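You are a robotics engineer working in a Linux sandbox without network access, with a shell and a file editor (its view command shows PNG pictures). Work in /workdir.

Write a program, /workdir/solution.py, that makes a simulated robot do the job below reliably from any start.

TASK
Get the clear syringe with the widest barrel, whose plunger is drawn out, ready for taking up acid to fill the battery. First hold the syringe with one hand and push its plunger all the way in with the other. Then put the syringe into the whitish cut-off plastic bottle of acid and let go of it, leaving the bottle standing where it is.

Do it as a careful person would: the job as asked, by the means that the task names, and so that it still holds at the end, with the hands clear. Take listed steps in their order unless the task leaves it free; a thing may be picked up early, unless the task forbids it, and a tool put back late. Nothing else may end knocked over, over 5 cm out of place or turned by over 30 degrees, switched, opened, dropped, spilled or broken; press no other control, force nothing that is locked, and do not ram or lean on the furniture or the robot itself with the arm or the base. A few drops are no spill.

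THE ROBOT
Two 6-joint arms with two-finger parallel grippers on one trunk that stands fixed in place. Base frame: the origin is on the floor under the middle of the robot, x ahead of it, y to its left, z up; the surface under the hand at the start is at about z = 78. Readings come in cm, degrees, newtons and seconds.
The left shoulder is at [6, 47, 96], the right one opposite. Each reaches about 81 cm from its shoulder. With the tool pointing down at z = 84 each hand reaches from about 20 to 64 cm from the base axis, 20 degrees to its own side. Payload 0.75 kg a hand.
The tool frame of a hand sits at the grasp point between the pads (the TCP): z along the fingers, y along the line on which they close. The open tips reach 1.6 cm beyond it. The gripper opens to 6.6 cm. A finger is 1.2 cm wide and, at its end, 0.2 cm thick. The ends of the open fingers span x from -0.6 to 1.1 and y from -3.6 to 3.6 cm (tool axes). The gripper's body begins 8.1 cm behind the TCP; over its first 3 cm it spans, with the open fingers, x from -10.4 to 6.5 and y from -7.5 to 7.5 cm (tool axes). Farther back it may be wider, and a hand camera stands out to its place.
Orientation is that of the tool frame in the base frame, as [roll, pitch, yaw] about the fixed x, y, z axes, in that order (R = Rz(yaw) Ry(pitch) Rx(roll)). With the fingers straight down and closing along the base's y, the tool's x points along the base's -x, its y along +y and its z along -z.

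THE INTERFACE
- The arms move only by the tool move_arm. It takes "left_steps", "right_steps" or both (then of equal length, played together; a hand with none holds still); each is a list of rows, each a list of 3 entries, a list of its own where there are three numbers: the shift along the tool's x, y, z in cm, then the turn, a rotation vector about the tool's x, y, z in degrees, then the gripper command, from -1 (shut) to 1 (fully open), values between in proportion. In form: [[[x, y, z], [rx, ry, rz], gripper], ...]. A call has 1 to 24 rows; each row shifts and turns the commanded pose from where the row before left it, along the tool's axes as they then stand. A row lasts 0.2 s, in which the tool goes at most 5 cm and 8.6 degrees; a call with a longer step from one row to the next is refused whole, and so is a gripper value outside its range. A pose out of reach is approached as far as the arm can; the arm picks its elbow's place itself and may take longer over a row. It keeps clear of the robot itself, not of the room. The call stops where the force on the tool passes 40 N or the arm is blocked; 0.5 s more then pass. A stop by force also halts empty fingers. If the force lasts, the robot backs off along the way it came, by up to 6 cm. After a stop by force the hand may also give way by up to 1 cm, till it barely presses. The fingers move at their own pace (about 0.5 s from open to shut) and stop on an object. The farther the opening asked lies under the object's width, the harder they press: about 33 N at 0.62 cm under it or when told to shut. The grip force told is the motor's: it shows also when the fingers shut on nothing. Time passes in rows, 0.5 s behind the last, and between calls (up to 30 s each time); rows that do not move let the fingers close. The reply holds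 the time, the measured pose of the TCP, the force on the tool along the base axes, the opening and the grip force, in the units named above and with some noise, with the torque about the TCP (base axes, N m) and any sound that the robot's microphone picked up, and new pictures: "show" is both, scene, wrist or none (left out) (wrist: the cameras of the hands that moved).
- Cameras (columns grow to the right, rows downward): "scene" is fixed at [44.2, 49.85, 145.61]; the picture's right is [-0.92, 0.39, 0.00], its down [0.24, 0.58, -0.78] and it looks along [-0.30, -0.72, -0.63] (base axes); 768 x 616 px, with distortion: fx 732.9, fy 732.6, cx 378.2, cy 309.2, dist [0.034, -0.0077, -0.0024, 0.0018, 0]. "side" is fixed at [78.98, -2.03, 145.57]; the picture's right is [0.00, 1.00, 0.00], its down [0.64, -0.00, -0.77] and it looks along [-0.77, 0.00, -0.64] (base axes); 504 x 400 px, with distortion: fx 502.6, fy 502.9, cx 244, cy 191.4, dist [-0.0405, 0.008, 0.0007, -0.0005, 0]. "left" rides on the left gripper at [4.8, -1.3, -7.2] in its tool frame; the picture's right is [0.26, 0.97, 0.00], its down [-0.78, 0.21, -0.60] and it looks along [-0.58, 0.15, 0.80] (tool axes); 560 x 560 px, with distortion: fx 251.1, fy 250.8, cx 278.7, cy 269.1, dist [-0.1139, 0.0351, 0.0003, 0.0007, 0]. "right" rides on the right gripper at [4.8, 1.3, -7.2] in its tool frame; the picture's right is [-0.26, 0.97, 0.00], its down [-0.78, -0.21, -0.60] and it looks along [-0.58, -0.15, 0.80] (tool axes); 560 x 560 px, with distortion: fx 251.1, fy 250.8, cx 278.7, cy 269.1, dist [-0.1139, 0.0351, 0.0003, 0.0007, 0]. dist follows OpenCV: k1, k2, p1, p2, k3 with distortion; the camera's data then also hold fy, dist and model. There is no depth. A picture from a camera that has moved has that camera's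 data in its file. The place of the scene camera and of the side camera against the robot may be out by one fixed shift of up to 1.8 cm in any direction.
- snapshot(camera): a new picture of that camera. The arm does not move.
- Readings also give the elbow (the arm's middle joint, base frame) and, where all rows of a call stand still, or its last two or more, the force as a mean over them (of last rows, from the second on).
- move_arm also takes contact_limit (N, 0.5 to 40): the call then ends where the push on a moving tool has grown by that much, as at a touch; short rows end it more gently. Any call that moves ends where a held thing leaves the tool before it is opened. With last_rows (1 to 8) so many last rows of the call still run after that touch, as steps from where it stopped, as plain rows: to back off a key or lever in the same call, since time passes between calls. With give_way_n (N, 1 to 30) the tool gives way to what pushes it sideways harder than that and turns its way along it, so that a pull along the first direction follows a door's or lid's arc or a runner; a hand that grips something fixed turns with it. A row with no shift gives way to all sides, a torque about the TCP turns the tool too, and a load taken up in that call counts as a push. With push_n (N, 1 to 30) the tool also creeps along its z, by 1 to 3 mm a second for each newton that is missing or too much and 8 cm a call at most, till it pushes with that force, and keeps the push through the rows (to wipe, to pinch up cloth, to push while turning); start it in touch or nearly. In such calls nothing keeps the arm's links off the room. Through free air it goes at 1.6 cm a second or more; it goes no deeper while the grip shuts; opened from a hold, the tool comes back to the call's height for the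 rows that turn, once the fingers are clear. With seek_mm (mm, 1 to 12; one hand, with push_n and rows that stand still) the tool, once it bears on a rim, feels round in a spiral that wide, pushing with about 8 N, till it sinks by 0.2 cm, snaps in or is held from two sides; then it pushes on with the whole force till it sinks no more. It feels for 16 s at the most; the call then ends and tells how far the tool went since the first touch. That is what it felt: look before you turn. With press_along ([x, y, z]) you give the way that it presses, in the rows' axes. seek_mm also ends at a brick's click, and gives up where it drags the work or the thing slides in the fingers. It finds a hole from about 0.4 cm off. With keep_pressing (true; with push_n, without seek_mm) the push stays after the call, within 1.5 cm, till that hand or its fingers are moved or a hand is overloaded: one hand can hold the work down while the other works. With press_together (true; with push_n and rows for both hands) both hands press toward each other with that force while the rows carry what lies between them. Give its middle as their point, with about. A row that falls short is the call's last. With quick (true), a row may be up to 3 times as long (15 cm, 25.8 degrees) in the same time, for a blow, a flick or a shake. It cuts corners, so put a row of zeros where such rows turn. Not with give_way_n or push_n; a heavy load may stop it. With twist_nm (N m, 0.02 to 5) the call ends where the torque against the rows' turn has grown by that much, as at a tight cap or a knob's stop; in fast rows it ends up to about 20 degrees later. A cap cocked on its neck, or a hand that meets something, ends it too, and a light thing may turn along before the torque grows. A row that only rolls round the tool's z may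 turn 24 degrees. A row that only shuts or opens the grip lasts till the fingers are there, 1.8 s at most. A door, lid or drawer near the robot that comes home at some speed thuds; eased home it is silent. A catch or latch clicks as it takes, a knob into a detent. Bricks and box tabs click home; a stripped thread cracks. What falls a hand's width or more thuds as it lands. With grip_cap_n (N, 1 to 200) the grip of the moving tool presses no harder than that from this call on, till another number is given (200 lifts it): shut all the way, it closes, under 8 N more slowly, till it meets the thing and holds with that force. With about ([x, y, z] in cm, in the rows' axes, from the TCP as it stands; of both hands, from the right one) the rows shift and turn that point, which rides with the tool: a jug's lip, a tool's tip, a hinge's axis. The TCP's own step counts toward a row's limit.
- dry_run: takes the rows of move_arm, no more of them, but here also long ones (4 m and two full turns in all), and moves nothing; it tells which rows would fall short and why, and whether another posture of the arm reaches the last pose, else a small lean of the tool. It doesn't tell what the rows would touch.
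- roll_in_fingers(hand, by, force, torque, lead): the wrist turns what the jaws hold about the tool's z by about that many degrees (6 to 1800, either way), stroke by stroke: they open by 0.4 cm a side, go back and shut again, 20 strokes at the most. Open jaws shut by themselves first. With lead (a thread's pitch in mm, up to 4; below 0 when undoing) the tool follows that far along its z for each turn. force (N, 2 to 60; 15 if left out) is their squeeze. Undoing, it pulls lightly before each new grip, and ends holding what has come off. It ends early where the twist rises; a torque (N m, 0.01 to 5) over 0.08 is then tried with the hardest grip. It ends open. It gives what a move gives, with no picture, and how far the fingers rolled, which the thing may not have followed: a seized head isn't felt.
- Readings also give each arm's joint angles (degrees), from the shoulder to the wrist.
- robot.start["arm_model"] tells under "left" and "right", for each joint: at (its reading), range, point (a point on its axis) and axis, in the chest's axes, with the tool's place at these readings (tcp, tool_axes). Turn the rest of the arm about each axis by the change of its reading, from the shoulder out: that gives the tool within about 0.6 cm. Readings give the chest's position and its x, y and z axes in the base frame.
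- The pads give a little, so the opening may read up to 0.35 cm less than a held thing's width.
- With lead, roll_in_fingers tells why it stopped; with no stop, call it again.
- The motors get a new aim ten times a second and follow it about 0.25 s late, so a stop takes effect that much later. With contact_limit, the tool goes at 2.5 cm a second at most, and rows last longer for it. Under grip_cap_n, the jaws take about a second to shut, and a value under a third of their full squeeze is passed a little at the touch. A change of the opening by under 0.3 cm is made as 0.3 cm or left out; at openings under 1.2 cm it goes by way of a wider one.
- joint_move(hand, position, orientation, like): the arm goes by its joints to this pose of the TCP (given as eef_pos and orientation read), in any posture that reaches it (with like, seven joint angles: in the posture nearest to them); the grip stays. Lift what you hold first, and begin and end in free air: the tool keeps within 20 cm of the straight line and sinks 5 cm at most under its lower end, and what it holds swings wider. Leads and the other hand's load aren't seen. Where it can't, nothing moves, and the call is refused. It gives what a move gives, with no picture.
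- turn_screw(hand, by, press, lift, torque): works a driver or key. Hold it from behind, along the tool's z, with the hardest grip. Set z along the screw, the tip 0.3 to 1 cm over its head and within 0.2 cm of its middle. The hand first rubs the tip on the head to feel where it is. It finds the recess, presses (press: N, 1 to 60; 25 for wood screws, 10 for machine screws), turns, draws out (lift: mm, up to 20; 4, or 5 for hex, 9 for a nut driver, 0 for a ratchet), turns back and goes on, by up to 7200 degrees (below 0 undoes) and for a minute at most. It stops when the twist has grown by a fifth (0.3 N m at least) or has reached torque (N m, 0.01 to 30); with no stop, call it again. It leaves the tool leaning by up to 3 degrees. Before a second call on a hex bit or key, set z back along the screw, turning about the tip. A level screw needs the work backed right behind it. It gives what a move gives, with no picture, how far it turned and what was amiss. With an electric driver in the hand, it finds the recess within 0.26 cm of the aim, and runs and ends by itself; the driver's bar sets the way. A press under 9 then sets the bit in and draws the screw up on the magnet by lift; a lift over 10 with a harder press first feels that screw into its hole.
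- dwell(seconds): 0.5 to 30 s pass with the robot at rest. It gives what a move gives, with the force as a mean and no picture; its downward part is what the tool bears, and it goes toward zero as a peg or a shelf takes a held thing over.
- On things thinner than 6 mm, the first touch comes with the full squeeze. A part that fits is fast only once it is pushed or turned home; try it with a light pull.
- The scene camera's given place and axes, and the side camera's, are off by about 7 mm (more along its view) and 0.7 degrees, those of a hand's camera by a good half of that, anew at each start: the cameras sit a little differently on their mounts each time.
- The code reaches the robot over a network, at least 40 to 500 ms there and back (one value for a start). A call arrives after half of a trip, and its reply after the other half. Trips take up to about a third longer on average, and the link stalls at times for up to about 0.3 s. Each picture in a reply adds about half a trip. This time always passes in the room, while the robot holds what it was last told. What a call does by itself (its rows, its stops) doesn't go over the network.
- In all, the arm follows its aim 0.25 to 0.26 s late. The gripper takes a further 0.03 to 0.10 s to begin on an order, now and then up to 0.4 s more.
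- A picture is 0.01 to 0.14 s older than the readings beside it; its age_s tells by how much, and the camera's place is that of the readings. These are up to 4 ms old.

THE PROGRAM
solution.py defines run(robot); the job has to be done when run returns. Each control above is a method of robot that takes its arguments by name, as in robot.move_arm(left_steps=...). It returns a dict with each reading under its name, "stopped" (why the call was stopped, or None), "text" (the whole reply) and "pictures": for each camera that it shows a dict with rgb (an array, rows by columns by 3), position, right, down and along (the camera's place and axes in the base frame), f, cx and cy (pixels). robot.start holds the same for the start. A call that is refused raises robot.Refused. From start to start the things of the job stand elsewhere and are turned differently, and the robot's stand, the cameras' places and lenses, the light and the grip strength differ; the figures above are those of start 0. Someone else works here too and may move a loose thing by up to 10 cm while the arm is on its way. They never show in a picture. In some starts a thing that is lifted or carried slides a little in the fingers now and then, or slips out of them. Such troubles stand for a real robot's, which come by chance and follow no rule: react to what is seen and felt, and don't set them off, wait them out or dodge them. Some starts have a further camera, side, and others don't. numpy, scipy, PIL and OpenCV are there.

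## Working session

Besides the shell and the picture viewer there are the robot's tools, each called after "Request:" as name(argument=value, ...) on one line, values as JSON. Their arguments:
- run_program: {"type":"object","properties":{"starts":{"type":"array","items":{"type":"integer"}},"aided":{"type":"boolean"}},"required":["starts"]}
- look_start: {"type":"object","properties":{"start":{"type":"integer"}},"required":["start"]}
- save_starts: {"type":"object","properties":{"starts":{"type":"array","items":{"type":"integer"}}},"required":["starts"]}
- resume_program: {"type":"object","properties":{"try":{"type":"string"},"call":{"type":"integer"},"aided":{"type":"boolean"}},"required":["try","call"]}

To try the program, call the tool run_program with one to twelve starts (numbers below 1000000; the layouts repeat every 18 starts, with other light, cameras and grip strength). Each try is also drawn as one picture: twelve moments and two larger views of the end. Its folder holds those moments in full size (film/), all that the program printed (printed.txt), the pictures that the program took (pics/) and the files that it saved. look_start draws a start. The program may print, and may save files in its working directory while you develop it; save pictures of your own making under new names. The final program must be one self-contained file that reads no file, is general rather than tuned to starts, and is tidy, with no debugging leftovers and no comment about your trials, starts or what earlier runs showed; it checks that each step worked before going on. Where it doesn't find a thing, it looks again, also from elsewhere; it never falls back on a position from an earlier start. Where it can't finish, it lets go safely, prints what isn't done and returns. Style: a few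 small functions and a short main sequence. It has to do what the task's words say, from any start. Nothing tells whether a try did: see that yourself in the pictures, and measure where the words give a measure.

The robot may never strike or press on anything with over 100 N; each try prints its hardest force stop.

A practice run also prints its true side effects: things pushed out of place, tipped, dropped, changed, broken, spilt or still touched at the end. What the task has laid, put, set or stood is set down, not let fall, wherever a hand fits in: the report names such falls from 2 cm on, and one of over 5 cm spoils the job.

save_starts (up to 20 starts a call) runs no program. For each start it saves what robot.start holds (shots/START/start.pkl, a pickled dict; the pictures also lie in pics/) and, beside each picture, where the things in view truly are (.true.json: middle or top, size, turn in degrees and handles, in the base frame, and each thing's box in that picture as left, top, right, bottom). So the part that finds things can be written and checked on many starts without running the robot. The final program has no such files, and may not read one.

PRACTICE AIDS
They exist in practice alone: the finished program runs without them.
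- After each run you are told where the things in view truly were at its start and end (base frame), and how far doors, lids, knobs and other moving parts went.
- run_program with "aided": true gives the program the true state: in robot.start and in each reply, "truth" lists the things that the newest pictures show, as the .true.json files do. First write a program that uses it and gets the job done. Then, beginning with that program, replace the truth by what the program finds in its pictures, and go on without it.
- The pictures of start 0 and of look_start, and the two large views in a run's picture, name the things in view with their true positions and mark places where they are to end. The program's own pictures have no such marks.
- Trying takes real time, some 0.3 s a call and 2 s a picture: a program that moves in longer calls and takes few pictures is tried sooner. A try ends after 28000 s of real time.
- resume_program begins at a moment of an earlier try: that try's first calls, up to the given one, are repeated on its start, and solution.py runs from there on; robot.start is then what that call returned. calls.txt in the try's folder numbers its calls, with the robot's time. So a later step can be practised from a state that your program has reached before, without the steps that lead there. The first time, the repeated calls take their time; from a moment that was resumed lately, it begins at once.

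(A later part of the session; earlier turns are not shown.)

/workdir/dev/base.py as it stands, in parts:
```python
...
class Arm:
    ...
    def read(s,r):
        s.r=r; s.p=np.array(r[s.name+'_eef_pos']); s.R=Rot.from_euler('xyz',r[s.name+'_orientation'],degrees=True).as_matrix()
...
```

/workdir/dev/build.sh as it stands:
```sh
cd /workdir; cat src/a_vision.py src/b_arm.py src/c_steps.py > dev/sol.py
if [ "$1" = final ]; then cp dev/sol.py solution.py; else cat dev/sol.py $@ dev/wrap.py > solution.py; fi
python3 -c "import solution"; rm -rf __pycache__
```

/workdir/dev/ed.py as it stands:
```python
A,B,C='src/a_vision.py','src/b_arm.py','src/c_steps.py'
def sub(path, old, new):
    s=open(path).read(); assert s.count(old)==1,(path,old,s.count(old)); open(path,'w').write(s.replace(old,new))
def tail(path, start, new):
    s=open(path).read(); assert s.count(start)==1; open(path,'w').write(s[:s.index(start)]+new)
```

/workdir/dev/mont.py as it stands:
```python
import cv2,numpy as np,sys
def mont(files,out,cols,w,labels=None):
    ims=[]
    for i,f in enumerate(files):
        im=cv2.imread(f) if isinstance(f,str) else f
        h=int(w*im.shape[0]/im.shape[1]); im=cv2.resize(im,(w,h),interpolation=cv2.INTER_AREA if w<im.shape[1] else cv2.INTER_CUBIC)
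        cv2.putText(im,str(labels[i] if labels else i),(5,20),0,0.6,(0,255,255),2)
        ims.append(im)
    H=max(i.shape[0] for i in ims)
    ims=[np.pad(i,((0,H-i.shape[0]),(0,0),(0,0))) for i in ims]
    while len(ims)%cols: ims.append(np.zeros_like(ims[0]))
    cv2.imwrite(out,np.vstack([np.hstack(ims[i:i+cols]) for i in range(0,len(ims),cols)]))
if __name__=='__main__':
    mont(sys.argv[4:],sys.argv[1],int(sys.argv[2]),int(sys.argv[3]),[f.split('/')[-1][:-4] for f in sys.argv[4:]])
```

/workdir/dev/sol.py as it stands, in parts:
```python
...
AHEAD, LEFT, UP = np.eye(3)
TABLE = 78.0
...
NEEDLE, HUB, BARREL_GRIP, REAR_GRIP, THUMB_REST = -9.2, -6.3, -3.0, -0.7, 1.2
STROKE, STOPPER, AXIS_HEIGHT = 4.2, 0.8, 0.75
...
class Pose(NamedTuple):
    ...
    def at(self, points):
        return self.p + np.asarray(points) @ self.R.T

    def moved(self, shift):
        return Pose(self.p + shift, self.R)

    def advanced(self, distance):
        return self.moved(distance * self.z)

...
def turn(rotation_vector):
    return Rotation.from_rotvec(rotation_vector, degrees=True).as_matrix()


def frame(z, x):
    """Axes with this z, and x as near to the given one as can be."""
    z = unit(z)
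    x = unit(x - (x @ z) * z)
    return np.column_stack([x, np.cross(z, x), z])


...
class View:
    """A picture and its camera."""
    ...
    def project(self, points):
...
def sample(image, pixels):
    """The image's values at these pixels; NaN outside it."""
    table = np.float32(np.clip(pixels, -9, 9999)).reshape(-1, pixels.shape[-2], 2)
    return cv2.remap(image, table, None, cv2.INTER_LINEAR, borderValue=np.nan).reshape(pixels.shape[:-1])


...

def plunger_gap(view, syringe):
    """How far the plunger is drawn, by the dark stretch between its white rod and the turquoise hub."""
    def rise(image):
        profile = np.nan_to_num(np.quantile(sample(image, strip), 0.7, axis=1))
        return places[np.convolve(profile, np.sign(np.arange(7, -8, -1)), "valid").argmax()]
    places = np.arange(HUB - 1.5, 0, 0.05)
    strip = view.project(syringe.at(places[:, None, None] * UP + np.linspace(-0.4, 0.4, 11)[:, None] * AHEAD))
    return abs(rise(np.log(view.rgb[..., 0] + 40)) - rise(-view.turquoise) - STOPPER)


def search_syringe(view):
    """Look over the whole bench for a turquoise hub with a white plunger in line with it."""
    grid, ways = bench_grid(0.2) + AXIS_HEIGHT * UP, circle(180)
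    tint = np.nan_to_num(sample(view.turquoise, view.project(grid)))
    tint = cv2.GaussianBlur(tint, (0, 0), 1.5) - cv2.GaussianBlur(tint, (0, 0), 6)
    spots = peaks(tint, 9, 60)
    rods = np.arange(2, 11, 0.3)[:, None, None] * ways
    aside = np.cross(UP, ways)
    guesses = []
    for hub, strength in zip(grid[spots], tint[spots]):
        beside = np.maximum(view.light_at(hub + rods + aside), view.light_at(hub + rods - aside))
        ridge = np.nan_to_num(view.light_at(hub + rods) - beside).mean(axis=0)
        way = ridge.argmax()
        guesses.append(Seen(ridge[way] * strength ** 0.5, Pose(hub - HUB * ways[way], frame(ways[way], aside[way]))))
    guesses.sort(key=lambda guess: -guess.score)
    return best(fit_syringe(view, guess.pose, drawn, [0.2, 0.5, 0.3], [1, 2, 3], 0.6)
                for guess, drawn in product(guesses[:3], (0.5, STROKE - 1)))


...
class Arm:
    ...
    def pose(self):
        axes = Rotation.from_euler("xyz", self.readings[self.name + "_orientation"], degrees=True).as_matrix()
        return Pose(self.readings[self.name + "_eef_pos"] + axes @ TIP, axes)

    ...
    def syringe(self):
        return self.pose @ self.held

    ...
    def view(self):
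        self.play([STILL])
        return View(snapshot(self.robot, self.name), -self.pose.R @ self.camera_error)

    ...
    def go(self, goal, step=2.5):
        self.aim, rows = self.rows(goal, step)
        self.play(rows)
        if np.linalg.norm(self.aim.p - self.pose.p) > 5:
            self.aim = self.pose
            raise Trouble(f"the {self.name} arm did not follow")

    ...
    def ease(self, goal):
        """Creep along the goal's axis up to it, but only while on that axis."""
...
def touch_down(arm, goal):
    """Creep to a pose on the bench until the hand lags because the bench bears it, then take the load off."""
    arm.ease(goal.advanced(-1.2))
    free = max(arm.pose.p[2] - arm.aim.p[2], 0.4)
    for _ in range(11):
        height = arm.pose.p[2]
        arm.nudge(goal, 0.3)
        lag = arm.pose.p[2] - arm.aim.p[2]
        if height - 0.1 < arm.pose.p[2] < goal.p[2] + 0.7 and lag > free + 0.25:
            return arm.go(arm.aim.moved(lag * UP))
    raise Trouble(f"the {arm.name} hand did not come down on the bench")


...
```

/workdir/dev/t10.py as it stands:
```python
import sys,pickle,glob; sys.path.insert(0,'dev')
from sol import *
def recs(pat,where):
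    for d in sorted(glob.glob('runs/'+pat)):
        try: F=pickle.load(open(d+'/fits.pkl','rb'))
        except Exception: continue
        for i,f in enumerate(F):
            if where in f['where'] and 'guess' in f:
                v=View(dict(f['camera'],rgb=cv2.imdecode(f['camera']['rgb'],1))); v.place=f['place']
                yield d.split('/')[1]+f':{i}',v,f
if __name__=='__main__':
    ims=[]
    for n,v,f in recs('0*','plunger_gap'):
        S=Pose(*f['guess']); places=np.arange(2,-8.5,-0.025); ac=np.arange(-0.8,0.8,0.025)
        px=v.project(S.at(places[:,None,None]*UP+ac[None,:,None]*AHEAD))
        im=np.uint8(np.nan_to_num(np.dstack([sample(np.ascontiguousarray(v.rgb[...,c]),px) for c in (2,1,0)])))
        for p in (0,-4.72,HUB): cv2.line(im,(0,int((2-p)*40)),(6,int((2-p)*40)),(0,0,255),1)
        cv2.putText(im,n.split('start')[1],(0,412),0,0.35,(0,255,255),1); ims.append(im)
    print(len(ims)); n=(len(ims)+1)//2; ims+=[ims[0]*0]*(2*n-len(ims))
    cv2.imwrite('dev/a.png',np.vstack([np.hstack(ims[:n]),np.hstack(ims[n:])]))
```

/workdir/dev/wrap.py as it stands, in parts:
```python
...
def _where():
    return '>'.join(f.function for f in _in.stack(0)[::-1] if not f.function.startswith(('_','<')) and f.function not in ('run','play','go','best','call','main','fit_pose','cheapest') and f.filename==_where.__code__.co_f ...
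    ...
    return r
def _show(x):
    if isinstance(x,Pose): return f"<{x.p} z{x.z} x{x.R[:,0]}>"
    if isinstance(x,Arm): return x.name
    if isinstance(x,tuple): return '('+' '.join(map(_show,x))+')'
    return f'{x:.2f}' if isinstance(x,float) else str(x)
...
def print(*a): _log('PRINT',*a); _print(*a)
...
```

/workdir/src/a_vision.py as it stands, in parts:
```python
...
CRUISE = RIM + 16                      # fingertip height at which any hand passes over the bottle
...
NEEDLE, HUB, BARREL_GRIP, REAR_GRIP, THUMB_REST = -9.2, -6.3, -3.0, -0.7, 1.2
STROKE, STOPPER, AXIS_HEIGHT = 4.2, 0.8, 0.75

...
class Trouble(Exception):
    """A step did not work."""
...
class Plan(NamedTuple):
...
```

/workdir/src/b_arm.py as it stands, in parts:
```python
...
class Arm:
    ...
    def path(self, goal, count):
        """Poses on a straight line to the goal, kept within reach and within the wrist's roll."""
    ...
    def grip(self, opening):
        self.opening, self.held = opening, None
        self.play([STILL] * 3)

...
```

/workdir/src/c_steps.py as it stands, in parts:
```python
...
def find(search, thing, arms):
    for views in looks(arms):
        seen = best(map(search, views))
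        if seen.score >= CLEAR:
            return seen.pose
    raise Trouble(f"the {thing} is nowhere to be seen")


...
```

```bash
cd /workdir && cat > dev/tr.sh <<'E'
# tr.sh RUN pattern before after
grep -B$3 -A$4 -m${5:-1} -E "$2" runs/$1/trace.txt | sed -E 's/ q \[[^]]*\]//; s/prepare>//; s/ +/ /g; s/\[ /[/g' | cut -c1-${6:-190}
E
sh dev/tr.sh 011_start3039 PRINT 14 0 2; echo; sh dev/tr.sh 011_start59 PRINT 24 0; grep -h '= plunger_gap' runs/011_*/trace.txt | awk '{printf "%s ", $3}'
```

```text
29 t34.6 pick_up>touch_down>ease>nudge L [39.96 10.03 80.55] lag [0.14 -0.23 0.69] z [0.01 -0.01 -1. ] Fz 5.8 w 3.0 GAP [0.02 -0.19 2.15]
30 t35.8 pick_up>touch_down>ease>nudge L [39.73 10.07 79.21] lag [0.03 -0.09 0.42] z [-0. -0.01 -1. ] Fz 4.3 w 3.0 GAP [-0.18 -0.05 0.81]
31 t36.8 pick_up>touch_down>ease>nudge L [39.83 9.82 78.49] lag [0.06 -0.21 0.51] z [0. -0.02 -1. ] Fz 5.7 w 3.0 GAP [0.07 0.04 0.09]
32 t37.5 pick_up>touch_down>nudge L [39.9 9.77 78.28] lag [0.14 -0.32 0.61] z [0.01 -0.03 -1. ] Fz 5.9 w 3.0 GAP [0.16 0.03 1.08]
33 t38.3 pick_up>touch_down>nudge L [39.85 9.85 78. ] lag [0.16 -0.34 0.62] z [0.01 -0.02 -1. ] Fz 4.9 w 3.0 GAP [0.07 0.01 0.79]
34 t39.0 pick_up>touch_down>nudge L [39.85 9.86 78. ] lag [0.19 -0.37 0.92] z [0.01 -0.02 -1. ] Fz 5.8 w 3.0 GAP [0.06 -0. 0.79]
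35 t39.8 pick_up>touch_down>nudge L [39.86 9.86 78. ] lag [0.23 -0.4 1.22] z [0.01 -0.02 -1. ] Fz 10.6 w 3.0 GAP [0.07 -0.01 0.79]
36 t40.6 pick_up>touch_down>nudge L [39.88 9.85 78. ] lag [0.29 -0.44 1.52] z [0.01 -0.02 -1. ] Fz 15.4 w 3.0 GAP [0.09 -0.01 0.79]
37 t41.3 pick_up>touch_down>nudge L [39.89 9.85 77.99] lag [0.35 -0.49 1.81] z [0.01 -0.02 -1. ] Fz 19.5 w 3.0 GAP [0.1 -0.02 0.78]
38 t42.1 pick_up>touch_down>nudge L [39.89 9.85 78. ] lag [0.4 -0.53 2.12] z [0.01 -0.02 -1. ] Fz 21.6 w 3.0 GAP [0.1 -0.02 0.79]
39 t42.9 pick_up>touch_down>nudge L [39.9 9.86 77.99] lag [0.48 -0.56 2.42] z [0.01 -0.02 -1. ] Fz 24.4 w 2.98 GAP [0.1 -0.04 0.79]
40 t43.6 pick_up>touch_down>nudge L [39.91 9.86 77.99] lag [0.55 -0.6 2.72] z [0.01 -0.02 -1. ] Fz 27.2 w 2.98 GAP [0.1 -0.04 0.79]
41 t44.4 pick_up>touch_down>nudge L [39.91 9.86 77.99] lag [0.62 -0.63 3.02] z [0.01 -0.02 -1. ] Fz 30.9 w 2.98 GAP [0.1 -0.04 0.79]
42 t45.5 pick_up>touch_down>nudge L [39.88 9.85 77.97] lag [0.66 -0.67 3.29] z [0.01 -0.02 -1. ] Fz 3.2 w 2.98 stopped in row 1 (left hand): the force on the tool passed its limit at 40 N (t
PRINT Trouble: the left arm was stopped: stopped in row 1 (left hand): the force on the tool passed its limit at 40 N (the readings are from after the stop); the commanded pose is now the me
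--
 = clear (0.66 <[37.74 12.11 78.11] z[-0.68 0.73 -0.04] x[-0.73 -0.68 -0.01]> 3.48) [fit 13] 0.0s score 0.66 
60 t73.4 pick_up>touch_down>ease>nudge L [39.98 9.9 80.7 ] lag [0.24 -0.35 0.87] z [0.01 -0.02 -1. ] Fz 6.0 w 3.0 GAP [0.15 -0.14 2.22]
61 t74.6 pick_up>touch_down>ease>nudge L [39.89 10.07 79.57] lag [0.3 -0.19 0.85] z [0.01 -0.02 -1. ] Fz 6.0 w 3.0 GAP [-0.04 -0.19 1.09]
62 t75.8 pick_up>touch_down>ease>nudge L [39.71 10.02 78.41] lag [0.21 -0.11 0.69] z [0. -0.02 -1. ] Fz 3.2 w 3.0 GAP [-0.12 -0.03 -0.07]
63 t76.6 pick_up>touch_down>nudge L [39.67 10.06 78.01] lag [0.13 0.01 0.59] z [-0. -0.01 -1. ] Fz 4.7 w 3.0 GAP [-0.17 -0.03 0.73]
64 t77.4 pick_up>touch_down>nudge L [39.7 9.93 77.99] lag [0.09 -0.01 0.87] z [-0. -0.02 -1. ] Fz 6.3 w 3.0 GAP [-0.06 0.04 0.71]
65 t78.1 pick_up>touch_down>nudge L [39.74 9.9 77.99] lag [0.08 -0.03 1.17] z [0. -0.02 -1. ] Fz 12.4 w 3.0 GAP [-0.01 0.03 0.71]
66 t78.9 pick_up>touch_down>nudge L [39.77 9.83 78.01] lag [0.09 -0.11 1.49] z [0. -0.02 -1. ] Fz 16.5 w 3.0 GAP [0.06 0.05 0.73]
67 t79.7 pick_up>touch_down>nudge L [39.78 9.83 78.01] lag [0.1 -0.16 1.79] z [0. -0.03 -1. ] Fz 22.2 w 3.0 GAP [0.07 0.05 0.73]
68 t80.4 pick_up>touch_down>nudge L [39.81 9.84 77.99] lag [0.14 -0.21 2.08] z [0.01 -0.02 -1. ] Fz 26.3 w 2.98 GAP [0.08 0.02 0.72]
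69 t81.2 pick_up>touch_down>nudge L [39.81 9.83 78. ] lag [0.17 -0.26 2.39] z [0.01 -0.02 -1. ] Fz 28.5 w 3.0 GAP [0.08 0.02 0.73]
70 t82.0 pick_up>touch_down>nudge L [39.81 9.83 78. ] lag [0.2 -0.32 2.69] z [0.01 -0.02 -1. ] Fz 30.7 w 2.98 GAP [0.08 0.02 0.73]
71 t82.7 pick_up>touch_down>nudge L [39.82 9.83 78. ] lag [0.24 -0.37 2.99] z [0.01 -0.02 -1. ] Fz 33.0 w 2.98 GAP [0.09 0.01 0.73]
72 t83.6 pick_up>touch_down>nudge L [39.78 9.84 77.99] lag [0.24 -0.42 3.27] z [0.01 -0.02 -1. ] Fz 3.4 w 2.98 stopped in row 1 (left hand): the force on the tool passed its limit at 40 N (t
PRINT Trouble: the left arm was stopped: stopped in row 1 (left hand): the force on the tool passed its limit at 40 N (the readings are from after the stop); the commanded pose is now the me

50 t70.1 push_plunger>line_up R [34.14 -16.88 102.51] lag [0.31 0.07 -0.83] z [0.01 0.08 -1. ] Fz 5.2 w 4.0 
51 t71.0 push_plunger>line_up>view R [34.12 -16.9 102.47] lag [0.29 0.05 -0.87] z [0.01 0.08 -1. ] Fz 1.8 w 4.0 
52 pic right 
 = clear (0.83 <[34.07 -16.18 96.16] z[-0.03 -0.09 1. ] x[1. 0.01 0.03]> 3.51) [fit 10] 0.0s score 0.83 
 = line_up <[2.38 1.61 0.04] z[1. 0.02 0.03] x[0.02 -1. -0.01]> [fit 10] 0.4s score 0.83 
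53 t72.9 push_plunger>grip R [34.13 -16.88 102.48] lag [0.3 0.07 -0.86] z [0.01 0.08 -1. ] Fz 3.3 w 0.0 
54 t74.2 push_plunger>ease>nudge R [33.94 -16.71 101.62] lag [0.26 0.03 -0.72] z [0.01 0.09 -1. ] Fz 5.6 w 0.0 GAP [0.02 0.06 0.49]
55 t75.1 push_plunger>ease>nudge R [33.93 -16.68 101.24] lag [0.25 -0.01 -0.62] z [0.01 0.09 -1. ] Fz 5.0 w 0.0 GAP [-0. 0.06 0.1 ]
56 t76.2 push_plunger>nudge (l moved [-0.04 -0. -0.1 ]) R [33.86 -16.55 100.71] lag [0.16 0.06 -0.46] z [0.01 0.1 -1. ] Fz 5.1 w 0.0 GAP [-0.09 -0.03 4.58]
57 t77.3 push_plunger>nudge (l moved [0.02 0.01 -0.46]) R [33.88 -16.54 100.23] lag [0.16 0. -0.24] z [0.01 0.1 -0.99] Fz 6.7 w 0.0 GAP [-0.04 -0. 4.2 ]
58 t78.4 push_plunger>nudge (l moved [0.03 0.07 -0.41]) R [33.94 -16.51 99.84] lag [0.21 -0.03 0.07] z [0.02 0.11 -0.99] Fz 9.1 w 0.0 GAP [-0.03 -0.07 4.25]
59 t79.5 push_plunger>nudge (l moved [-0.01 0.04 -0.28]) R [33.97 -16.48 99.33] lag [0.23 -0.07 0.25] z [0.02 0.11 -0.99] Fz 9.8 w 0.0 GAP [-0.05 -0.06 4.15]
60 t80.6 push_plunger>nudge R [34. -16.42 98.89] lag [0.25 -0.08 0.51] z [0.03 0.11 -0.99] Fz 10.1 w 0.0 GAP [-0.02 -0.09 3.98]
61 t81.7 push_plunger>nudge R [34.02 -16.37 98.49] lag [0.25 -0.11 0.81] z [0.03 0.12 -0.99] Fz 11.4 w 0.0 GAP [-0.02 -0.09 3.59]
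62 t82.8 push_plunger>nudge R [34.08 -16.31 98.06] lag [0.3 -0.11 1.07] z [0.04 0.12 -0.99] Fz 11.5 w 0.0 GAP [0.02 -0.1 3.16]
63 t83.9 push_plunger>nudge (l moved [0.04 0.03 -0.01]) R [34.13 -16.21 97.44] lag [0.34 -0.09 1.15] z [0.04 0.13 -0.99] Fz 11.2 w 0.0 GAP [0.05 -0.12 2.53]
64 t85.0 push_plunger>nudge R [34.2 -16.14 96.76] lag [0.39 -0.09 1.16] z [0.04 0.12 -0.99] Fz 13.1 w 0.0 GAP [0.06 -0.09 1.86]
65 t86.0 push_plunger>nudge R [34.22 -16.1 96.12] lag [0.4 -0.12 1.22] z [0.04 0.13 -0.99] Fz 12.4 w 0.0 GAP [0.06 -0.06 1.23]
66 t87.2 push_plunger>nudge (l moved [0.03 0.11 -0.5 ]) R [34.26 -15.98 95.52] lag [0.43 -0.07 1.32] z [0.04 0.13 -0.99] Fz 14.7 w 0.0 GAP [0.09 -0.12 0.64]
67 t88.2 push_plunger>nudge (l moved [-0.04 0.05 -0.48]) R [34.25 -15.83 95.04] lag [0.41 -0. 1.53] z [0.04 0.13 -0.99] Fz 15.5 w 0.0 GAP [0.04 -0.18 0.65]
68 t90.1 push_plunger>withdraw (l moved [-0.33 -0.22 0.13]) R [33.95 -16.26 97.82] lag [-0.13 0.1 -1.18] z [0.02 0.11 -0.99] Fz -8.2 w 0.0 
69 t91.0 push_plunger>view L [35.45 -15.89 91.65] lag [-0.05 -0.07 -1.47] z [-0. -1. -0.08] Fz -2.4 w 1.19 (r moved [0.01 -0.03 0.05]) 
70 pic left 
 = plunger_gap 2.35 [fit 10] 0.0s score 0.83 
PRINT Trouble: the plunger is not all the way in.
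0.15 0.05 0.15 0.15 2.35 0.10 0.05 0.00 0.10 0.05 0.00 0.05 0.10 
```

```bash
cd /workdir && ls runs/011_start59/pics | grep png | tr '\n' ' '; ls runs/011_start3039/pics | grep png | tr '\n' ' '
```

```text
000_left.png 000_right.png 000_scene.png 000_side.png 003_left.png 005_left.png 008_left.png 013_right.png 015_right.png 017_right.png 020_scene.png 021_side.png 022_scene.png 023_side.png 029_left.png 033_left.png 048_left.png 059_right.png 062_right.png 084_left.png 089_scene.png 090_side.png 098_left.png 108_scene.png 109_side.png 116_left.png 120_left.png 135_left.png 147_right.png 150_right.png 162_left.png 166_right.png 170_right.png 185_right.png 188_right.png 191_right.png 197_right.png 208_right.png 000_left.png 000_right.png 000_scene.png 000_side.png 003_left.png 005_left.png 007_left.png 013_right.png 015_right.png 017_right.png 020_scene.png 021_side.png 022_scene.png 023_side.png 029_left.png 033_left.png 057_scene.png 058_side.png 059_scene.png 060_side.png 066_left.png 070_left.png 093_scene.png 094_side.png 095_scene.png 096_side.png 102_left.png 106_left.png 118_left.png 128_right.png 132_right.png 149_left.png 153_right.png 156_right.png 170_right.png 172_right.png 175_right.png 183_right.png 194_right.png 
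```

```bash
cd /workdir && python3 - <<'E'
import cv2,sys; sys.path.insert(0,'dev')
from mont import mont
f=['011_start59/pics/048_left','011_start59/pics/084_left','011_start59/pics/162_left','011_start3039/pics/003_left','011_start3039/pics/007_left','011_start3039/pics/033_left']
mont([cv2.imread(f'runs/{x}.png') for x in f],'dev/a.png',3,500,[x[9:] for x in f])
E
grep -h '= calibrate' runs/01[01]_start3039/trace.txt runs/011_start59/trace.txt; grep -h '= check_held' runs/011_start59/trace.txt; for d in runs/01[01]*; do grep -B1 -m1 'pick_up>touch_down L' $d/trace.txt | head -1 | sed -E 's/.*nudge L \[([^]]*)\].*GAP/\1/' ; done
```

```text
      = calibrate None [fit 0] 0.2s  score 0.70 [ 0.6  -0.41  0.24]
      = calibrate None [fit 1] 0.2s  score 0.76 [ 0.29  0.39 -0.32]
      = calibrate None [fit 0] 0.2s  score 0.70 [ 0.61 -0.42  0.26]
      = calibrate None [fit 1] 0.2s  score 0.76 [ 0.26  0.37 -0.31]
      = calibrate None [fit 0] 0.2s  score 0.78 [-0.29  0.07  0.88]
      = calibrate None [fit 1] 0.2s  score 0.77 [ 0.26 -0.48  0.4 ]
      = check_held None [fit 8] 0.2s <[ 2.83  0.02 -0.98] z[ 1.    0.   -0.06] x[ 0.01 -1.    0.07]> score 0.71 
      = check_held None [fit 13] 0.2s <[ 2.84  0.05 -0.87] z[ 1.    0.01 -0.06] x[ 0.01 -1.    0.01]> score 0.45 
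      = check_held None [fit 18] 0.2s <[ 3.31  0.03 -0.78] z[1.   0.   0.04] x[ 0.   -1.    0.01]> score 0.77 
      = check_held None [fit 24] 0.2s <[ 0.04  0.02 -0.99] z[ 0.04 -0.01 -1.  ] x[-1.   -0.   -0.04]> score 0.72 
51.81  8.93 78.13 [-0.02  0.    0.2 ]
24.5  -6.35 78.29 [-0.08 -0.03  0.17]
29.28 22.5  77.97 [-0.08 -0.02 -0.09]
39.79  9.92 77.99 [ 0.   -0.05  0.5 ]
25.5   1.99 77.84 [ 0.02  0.04 -0.02]
44.67  2.42 78.2  [ 0.08 -0.06  0.38]
32.63 17.94 78.02 [ 0.03 -0.04 -0.01]
30.67  4.1  77.98 [-0.03  0.1  -0.11]
39.77  9.95 78.02 [-0.02 -0.03  0.67]
25.54  1.75 77.84 [-0.14  0.12  0.03]
42.24 12.67 78.08 [-0.01 -0.02 -0.05]
44.    3.48 78.01 [-0.04  0.03 -0.15]
44.31  4.42 78.3  [0.05 0.09 0.11]
29.18 22.5  78.   [-0.02 -0.03  0.03]
47.73 -0.81 78.31 [-0.27 -0.05  0.3 ]
 30.02 -10.99  78.42 [ 0.   -0.21  0.34]
39.55 10.11 78.   [-0.01 -0.03  0.  ]
51.86  9.05 78.15 [0.09 0.08 0.25]
30.66  4.13 78.   [-0.04  0.05 -0.09]
25.89  6.33 77.8  [-0.03 -0.12 -0.03]
```

View /workdir/dev/a.png

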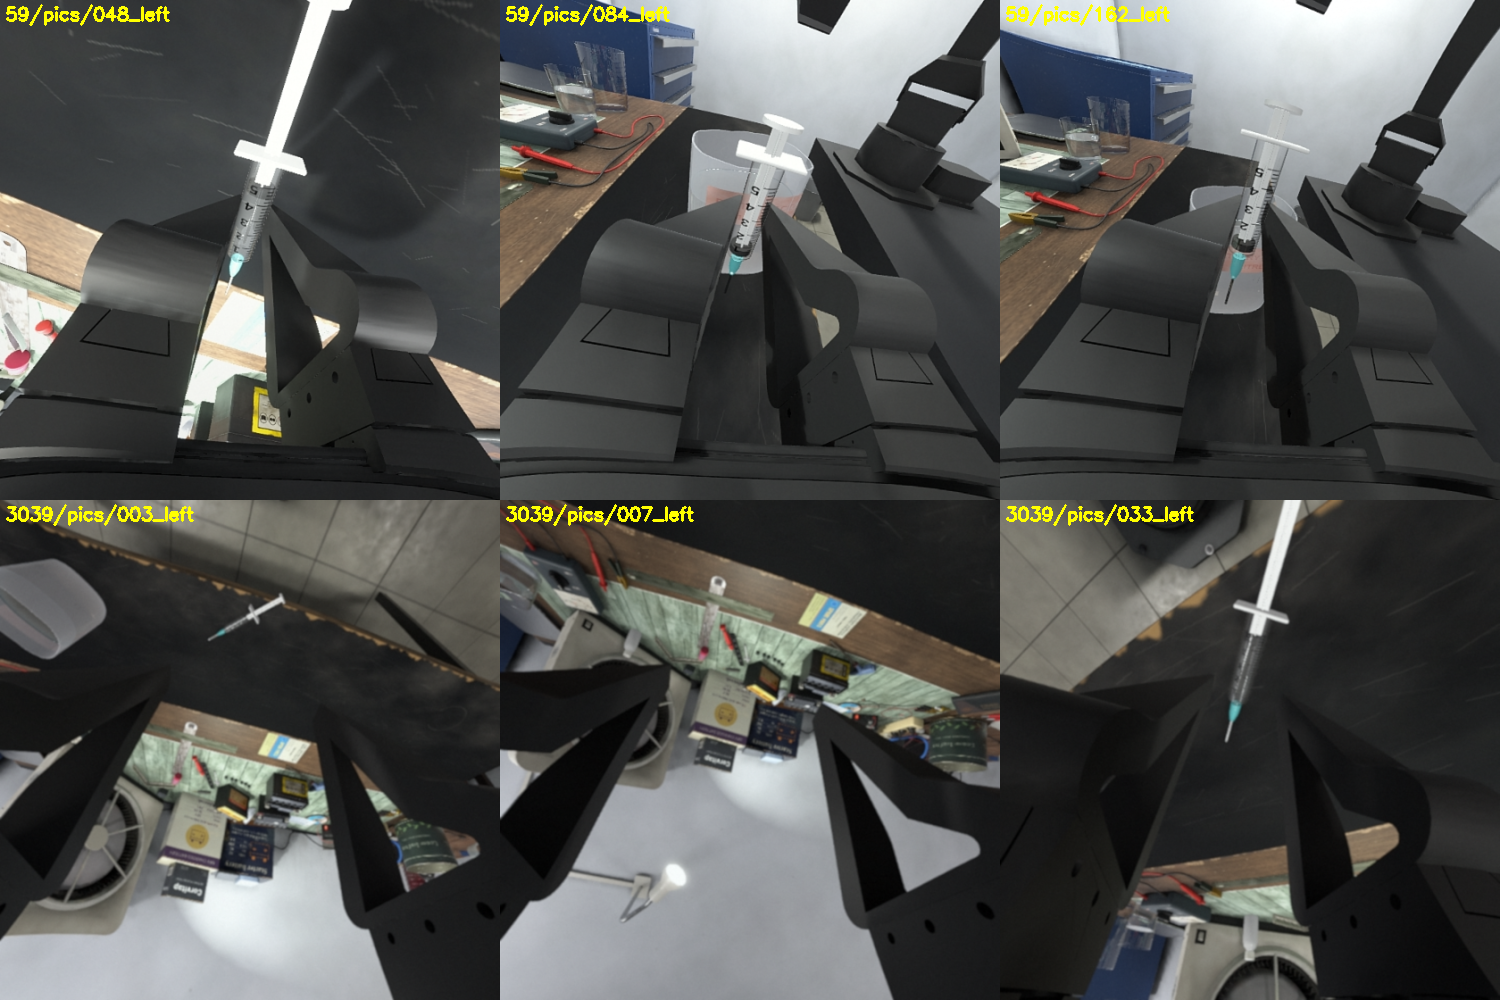

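```bash
cd /workdir && python3 - <<'E'
import sys; sys.path.insert(0,'dev')
from ed import *
s=open(A).read(); i=s.index('def plunger_gap'); j=s.index('def search_syringe')
open(A,'w').write(s[:i]+'''def plunger_gap(view, syringe):
    """How far the plunger is drawn, by the dark stretch between its white rod and the turquoise hub."""
    def rises(image):
        profile = np.nan_to_num(np.quantile(sample(image, strip), 0.8, axis=1))
        return np.convolve(profile, np.sign(np.arange(7, -8, -1)), "valid")
    places = np.arange(HUB - 1.5, 0, 0.05)
    strip = view.project(syringe.at(places[:, None, None] * UP + np.linspace(-0.5, 0.5, 15)[:, None] * AHEAD))
    rod, hub = rises(np.log(view.rgb[..., 0] + 40)).argmax(), rises(np.maximum(view.turquoise, 0)).argmin()
    return abs(places[rod] - places[hub] - STOPPER)


'''+s[j:])
sub(C,'''    arm.ease(goal.advanced(-1.2))
    free = max(arm.pose.p[2] - arm.aim.p[2], 0.4)
''','''    goal = goal.advanced(min(goal.p[2] - TABLE, 0))
    arm.ease(goal.advanced(-1.3))
    free = max(arm.pose.p[2] - arm.aim.p[2], 0.4)
''')
sub(C,'''        if height - 0.1 < arm.pose.p[2] < goal.p[2] + 0.7 and lag > free + 0.25:
            return arm.go(arm.aim.moved(lag * UP))
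''','''        if height - 0.1 < arm.pose.p[2] < goal.p[2] + 0.85 and lag > free + 0.25:
            return arm.go(arm.aim.moved(lag * UP))
        if lag > free + 1.2:
            break
''')
sub('dev/wrap.py',"def _show(x):","""_pg=plunger_gap
def plunger_gap(view,s):
    r=_pg(view,s); _FITS.append(dict(view=view,where=_where()+'>>',score=r,px=view.project(s.at(np.outer([0,-4.72,HUB],UP))),guess=tuple(s))); return r
def _show(x):""")
E
sh dev/build.sh; cat > dev/t11.py <<'E'
from t10 import *
rng=np.random.default_rng(1)
for n,v,f in recs(sys.argv[1],'plunger_gap'):
    S=Pose(*f['guess'])
    g=[plunger_gap(v,S@Pose(rng.normal(size=3)*[.12,.1,.3],turn(rng.normal(size=3)*[1,1,3]))) for _ in range(60)]
    print(n[9:],'before' if 'before' in f['where'] else '',f'{plunger_gap(v,S):.2f}',np.round(np.quantile(g,[0,.1,.9,1]),2))
E
python3 dev/t11.py '010*'; python3 - <<'E'
import sys,json; sys.path.insert(0,'dev')
from sol import *
c=json.load(open('runs/011_start59/pics/084_left.json')); print(c.keys())
c['rgb']=cv2.imread('runs/011_start59/pics/084_left.png')[...,::-1]
c.setdefault('f',c.get('fx'))
v=View(c); M=np.array([[0.26,0.97,0],[-0.78,0.21,-0.6],[-0.58,0.15,0.8]]); R=v.axes.T@M; R=frame(R[:,2],R[:,0])
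v=View(c,-R@[-0.29,0.07,0.88]); S=Pose(np.array([35.45,-15.89,91.65]),R)@Pose(np.array([2.83,0.02,-0.98]),frame(np.array([1,0,-.06]),np.array([0.01,-1,0.07])))
print(plunger_gap(v,S))
E
```

```text
1006:11 before 3.00 [2.9  2.95 3.1  3.3 ]
1006:14  2.65 [0.05 0.1  3.   3.15]
2022:11 before 3.25 [3.05 3.1  3.4  3.55]
2022:14  0.00 [0.   0.   0.05 0.1 ]
26:11 before 3.45 [3.2 3.4 3.6 3.7]
26:14  0.05 [0.   0.   0.05 0.05]
3039:11 before 2.90 [2.8  2.85 3.   3.  ]
3039:14  1.25 [1.15 1.2  1.3  1.35]
3039:22 before 2.30 [2.2  2.24 2.45 2.5 ]
3039:25  0.05 [0.   0.   2.9  3.05]
4044:11 before 3.35 [2.   3.2  3.45 3.6 ]
4044:14  0.00 [0.   0.   0.05 0.1 ]
4044:22 before 0.10 [0.05 0.1  0.2  0.2 ]
4044:25  0.20 [0.1  0.15 0.25 0.3 ]
49:11 before 3.30 [3.05 3.2  3.45 3.5 ]
49:14  0.00 [0.   0.   2.75 3.05]
50:11 before 3.30 [3.1  3.19 3.35 3.45]
50:14  0.00 [0.   0.   0.05 0.1 ]
53:11 before 3.15 [2.95 3.05 3.3  4.35]
53:14  2.45 [0.  0.  2.5 2.5]
dict_keys(['position', 'right', 'down', 'along', 'f', 'cx', 'cy', 'fy', 'dist', 'model', 'age_s'])
2.3499999999999943
```

```bash
cd /workdir && cat > dev/gapdata.py <<'E'
from t10 import *
import re,json,os
def data():
    for n,v,f in recs('0*','plunger_gap'): yield n,v,Pose(*f['guess'])
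    for d in sorted(glob.glob('runs/011_*')):
        L=open(d+'/trace.txt').read().split('\n'); nums=lambda s:np.array([float(x) for x in re.findall(r'-?\d+\.\d*',s)])
        err=nums([l for l in L if '= calibrate' in l][0])[-3:]
        pics=[p for p in sorted(glob.glob(d+'/pics/*_left.png')) if '000_' not in p]; k=-1
        for l in L:
            if 'pic left' in l: k+=1
            if '= check_held' in l: h=nums(l[l.index('<'):l.index('>')])
            if '>view L' in l: p=nums(l[l.index(' L '):])[:3]
            if '= plunger_gap' in l:
                c=json.load(open(pics[k][:-3]+'json')); c['rgb']=cv2.imread(pics[k])[...,::-1]
                R=View(c).axes.T@np.array([[0.26,0.97,0],[-0.78,0.21,-0.6],[-0.58,0.15,0.8]]); R=frame(R[:,2],R[:,0])
                yield d[5:]+f':{k}',View(c,-R@err),Pose(p,R)@Pose(h[:3],frame(h[3:6],h[6:]))
if __name__=='__main__':
    ims=[]
    for n,v,S in data():
        if n[:3]=='010': continue
        places=np.arange(2,-8.5,-0.025); ac=np.arange(-1,1,0.025)
        px=v.project(S.at(places[:,None,None]*UP+ac[None,:,None]*AHEAD))
        im=np.uint8(np.nan_to_num(np.dstack([sample(np.ascontiguousarray(v.rgb[...,c]),px) for c in (2,1,0)])))
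        cv2.putText(im,n.split('start')[1],(0,412),0,0.35,(0,255,255),1); ims.append(im)
    cv2.imwrite('dev/a.png',np.hstack(ims))
E
python3 dev/gapdata.py
```

```text
(no output)
```

View /workdir/dev/a.png

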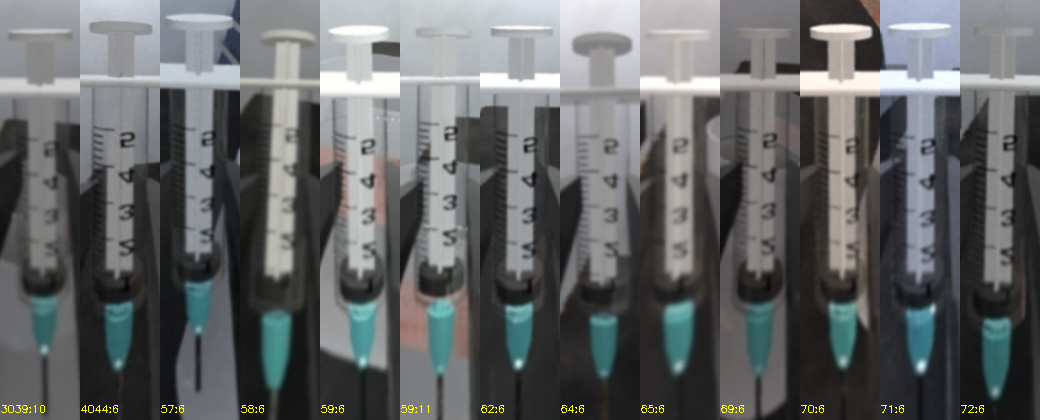

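```bash
cd /workdir && python3 - <<'E'
import sys; sys.path.insert(0,'dev')
from ed import *
s=open(A).read(); i=s.index('def plunger_gap'); j=s.index('def search_syringe')
open(A,'w').write(s[:i]+'''def plunger_gap(view, syringe):
    """How far the plunger is drawn, by how far from the turquoise hub its white rod meets the black stopper."""
    places = np.arange(-0.6, HUB - 1.5, -0.05)
    strip = view.project(syringe.at(places[:, None, None] * UP + np.linspace(-0.35, 0.35, 15)[:, None] * AHEAD))
    light, tint = (np.nan_to_num(np.quantile(sample(image, strip), 0.75, axis=1))
                   for image in (view.light, view.turquoise))
    hub = (tint >= tint.max() / 2).argmax()
    rod = cv2.dilate(light[:hub + 1], np.ones(5)).ravel()
    return places[(rod <= (rod.min() * rod.max()) ** 0.5).argmax()] - places[hub] - STOPPER


'''+s[j:])
E
sh dev/build.sh; cat > dev/t11.py <<'E'
from gapdata import *
rng=np.random.default_rng(1)
for n,v,S in data():
    if not re.match(sys.argv[1],n): continue
    g=[plunger_gap(v,S@Pose(rng.normal(size=3)*[.08,.1,.3],turn(rng.normal(size=3)*[1,1,3]))) for _ in range(100)]
    print(n[9:],f'{plunger_gap(v,S):.2f}',np.round(np.quantile(g,[0,.1,.9,1]),2))
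E
python3 dev/t11.py 0
```

```text
1006:11 2.95 [2.75 2.85 3.   3.15]
1006:14 -0.20 [-0.25 -0.25 -0.19 -0.15]
2022:11 3.05 [2.85 3.   3.25 3.4 ]
2022:14 -0.20 [-0.2  -0.2  -0.1  -0.05]
26:11 3.40 [3.2  3.3  3.51 3.6 ]
26:14 -0.15 [-0.2  -0.15 -0.1  -0.05]
3039:11 2.75 [2.6  2.65 2.9  3.  ]
3039:14 1.25 [1.15 1.2  1.3  1.35]
3039:22 2.20 [2.   2.1  2.31 2.4 ]
3039:25 -0.20 [-0.25 -0.2  -0.1  -0.1 ]
4044:11 3.20 [2.1  3.05 3.31 3.55]
4044:14 -0.20 [-0.2  -0.2  -0.1  -0.05]
4044:22 -0.05 [-0.1  -0.1   0.    0.05]
4044:25 0.05 [-0.1   0.    0.1   0.15]
49:11 3.25 [2.95 3.1  3.3  3.4 ]
49:14 -0.10 [-0.15 -0.15 -0.05  0.  ]
50:11 3.20 [2.9  3.05 3.25 3.35]
50:14 -0.10 [-0.2  -0.15 -0.05  0.  ]
53:11 3.00 [2.8  2.95 3.2  3.35]
53:14 -0.20 [-0.25 -0.25 -0.05  0.65]
3039:10 -0.25 [-0.3  -0.25 -0.2  -0.1 ]
4044:6 -0.15 [-0.25 -0.2  -0.15 -0.05]
57:6 -0.15 [-0.25 -0.2  -0.15 -0.15]
58:6 0.00 [-0.05 -0.05  0.05  0.15]
59:6 -0.15 [-0.2  -0.15 -0.1  -0.05]
59:11 -0.05 [-0.15 -0.1   0.    0.05]
62:6 -0.15 [-0.25 -0.2  -0.1   0.  ]
64:6 -0.15 [-0.2  -0.15 -0.1  -0.05]
65:6 -0.25 [-0.3  -0.3  -0.25 -0.15]
69:6 -0.15 [-0.2  -0.15 -0.1   0.  ]
70:6 -0.15 [-0.2  -0.15 -0.1  -0.05]
71:6 -0.20 [-0.25 -0.2  -0.05  0.  ]
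72:6 -0.05 [-0.1  -0.1   0.    0.05]
```

```bash
cd /workdir && sed -i 's/AXIS_HEIGHT = 4.2, 0.8, 0.75/AXIS_HEIGHT = 4.2, 0.65, 0.75/' src/a_vision.py && python3 - <<'E'
import pickle
K={s:[round(float(x),1) for x in pickle.load(open(f'shots/{s}/start.pkl','rb'))['pictures']['scene']['position']] for s in range(36)}
open('dev/ids.py','w').write(f'\n_K={K}\n')
E
cat > dev/hook.py <<'E'

_run0=run
def run(robot):
    G=globals(); s=min(_K,key=lambda k:np.linalg.norm(np.subtract(_K[k],robot.start['pictures']['scene']['position'])))
    mode=_MODES.get(s,''); print('hook',s,mode); n=[0]
    def once(): n[0]+=1; return n[0]==1
    if mode=='swap':
        G['choose_hands']=lambda arms,b:(arms[1],arms[0],find(search_syringe,'syringe',arms))
    if mode=='fetch':
        pg=plan_grasp
        def pg2(arm,sy,b):
            p=pg(arm,sy,b); return Plan(p.cost+20*(arm.name=='left'),p.pose)
        G['plan_grasp']=pg2
    if mode=='rear':
        pb=put_into_bottle; G['still_prepared']=lambda *a:False
        def pb2(*a):
            if once(): raise Trouble('test')
            pb(*a)
        G['put_into_bottle']=pb2
    if mode=='blind': G['fixed_views']=lambda r:[]
    if mode=='drop':
        pp=push_plunger
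        def pp2(h,*a):
            if once(): held=h.held; h.grip(3.5); h.grip(0); h.held=held
            pp(h,*a)
        G['push_plunger']=pp2
    if mode=='dropcruise':
        pr=present
        def pr2(h,*a):
            if once(): h.go(h.aim.moved((CRUISE-h.aim.p[2])*UP)); held=h.held; h.grip(3.5); h.grip(0); h.held=held
            return pr(h,*a)
        G['present']=pr2
    if mode in('bottle','syringe'):
        f=find
        def f2(se,thing,arms):
            p=f(se,thing,arms)
            return p.moved(np.array([-4,-8,0])*(1 if mode=='bottle' else -1)) if thing==mode and once() else p
        G['find']=f2
    if mode=='giveup':
        G['ATTEMPTS']=1
        def to(*a): raise Trouble('test')
        G['take_over']=to
    _run0(robot)
E
echo "_MODES={4:'swap',2:'fetch',9:'rear',7:'blind',12:'drop',1:'bottle',5:'syringe',6:'giveup'}" > dev/modes.py; sh dev/build.sh dev/ids.py dev/modes.py dev/hook.py
```

```text
(no output)
```

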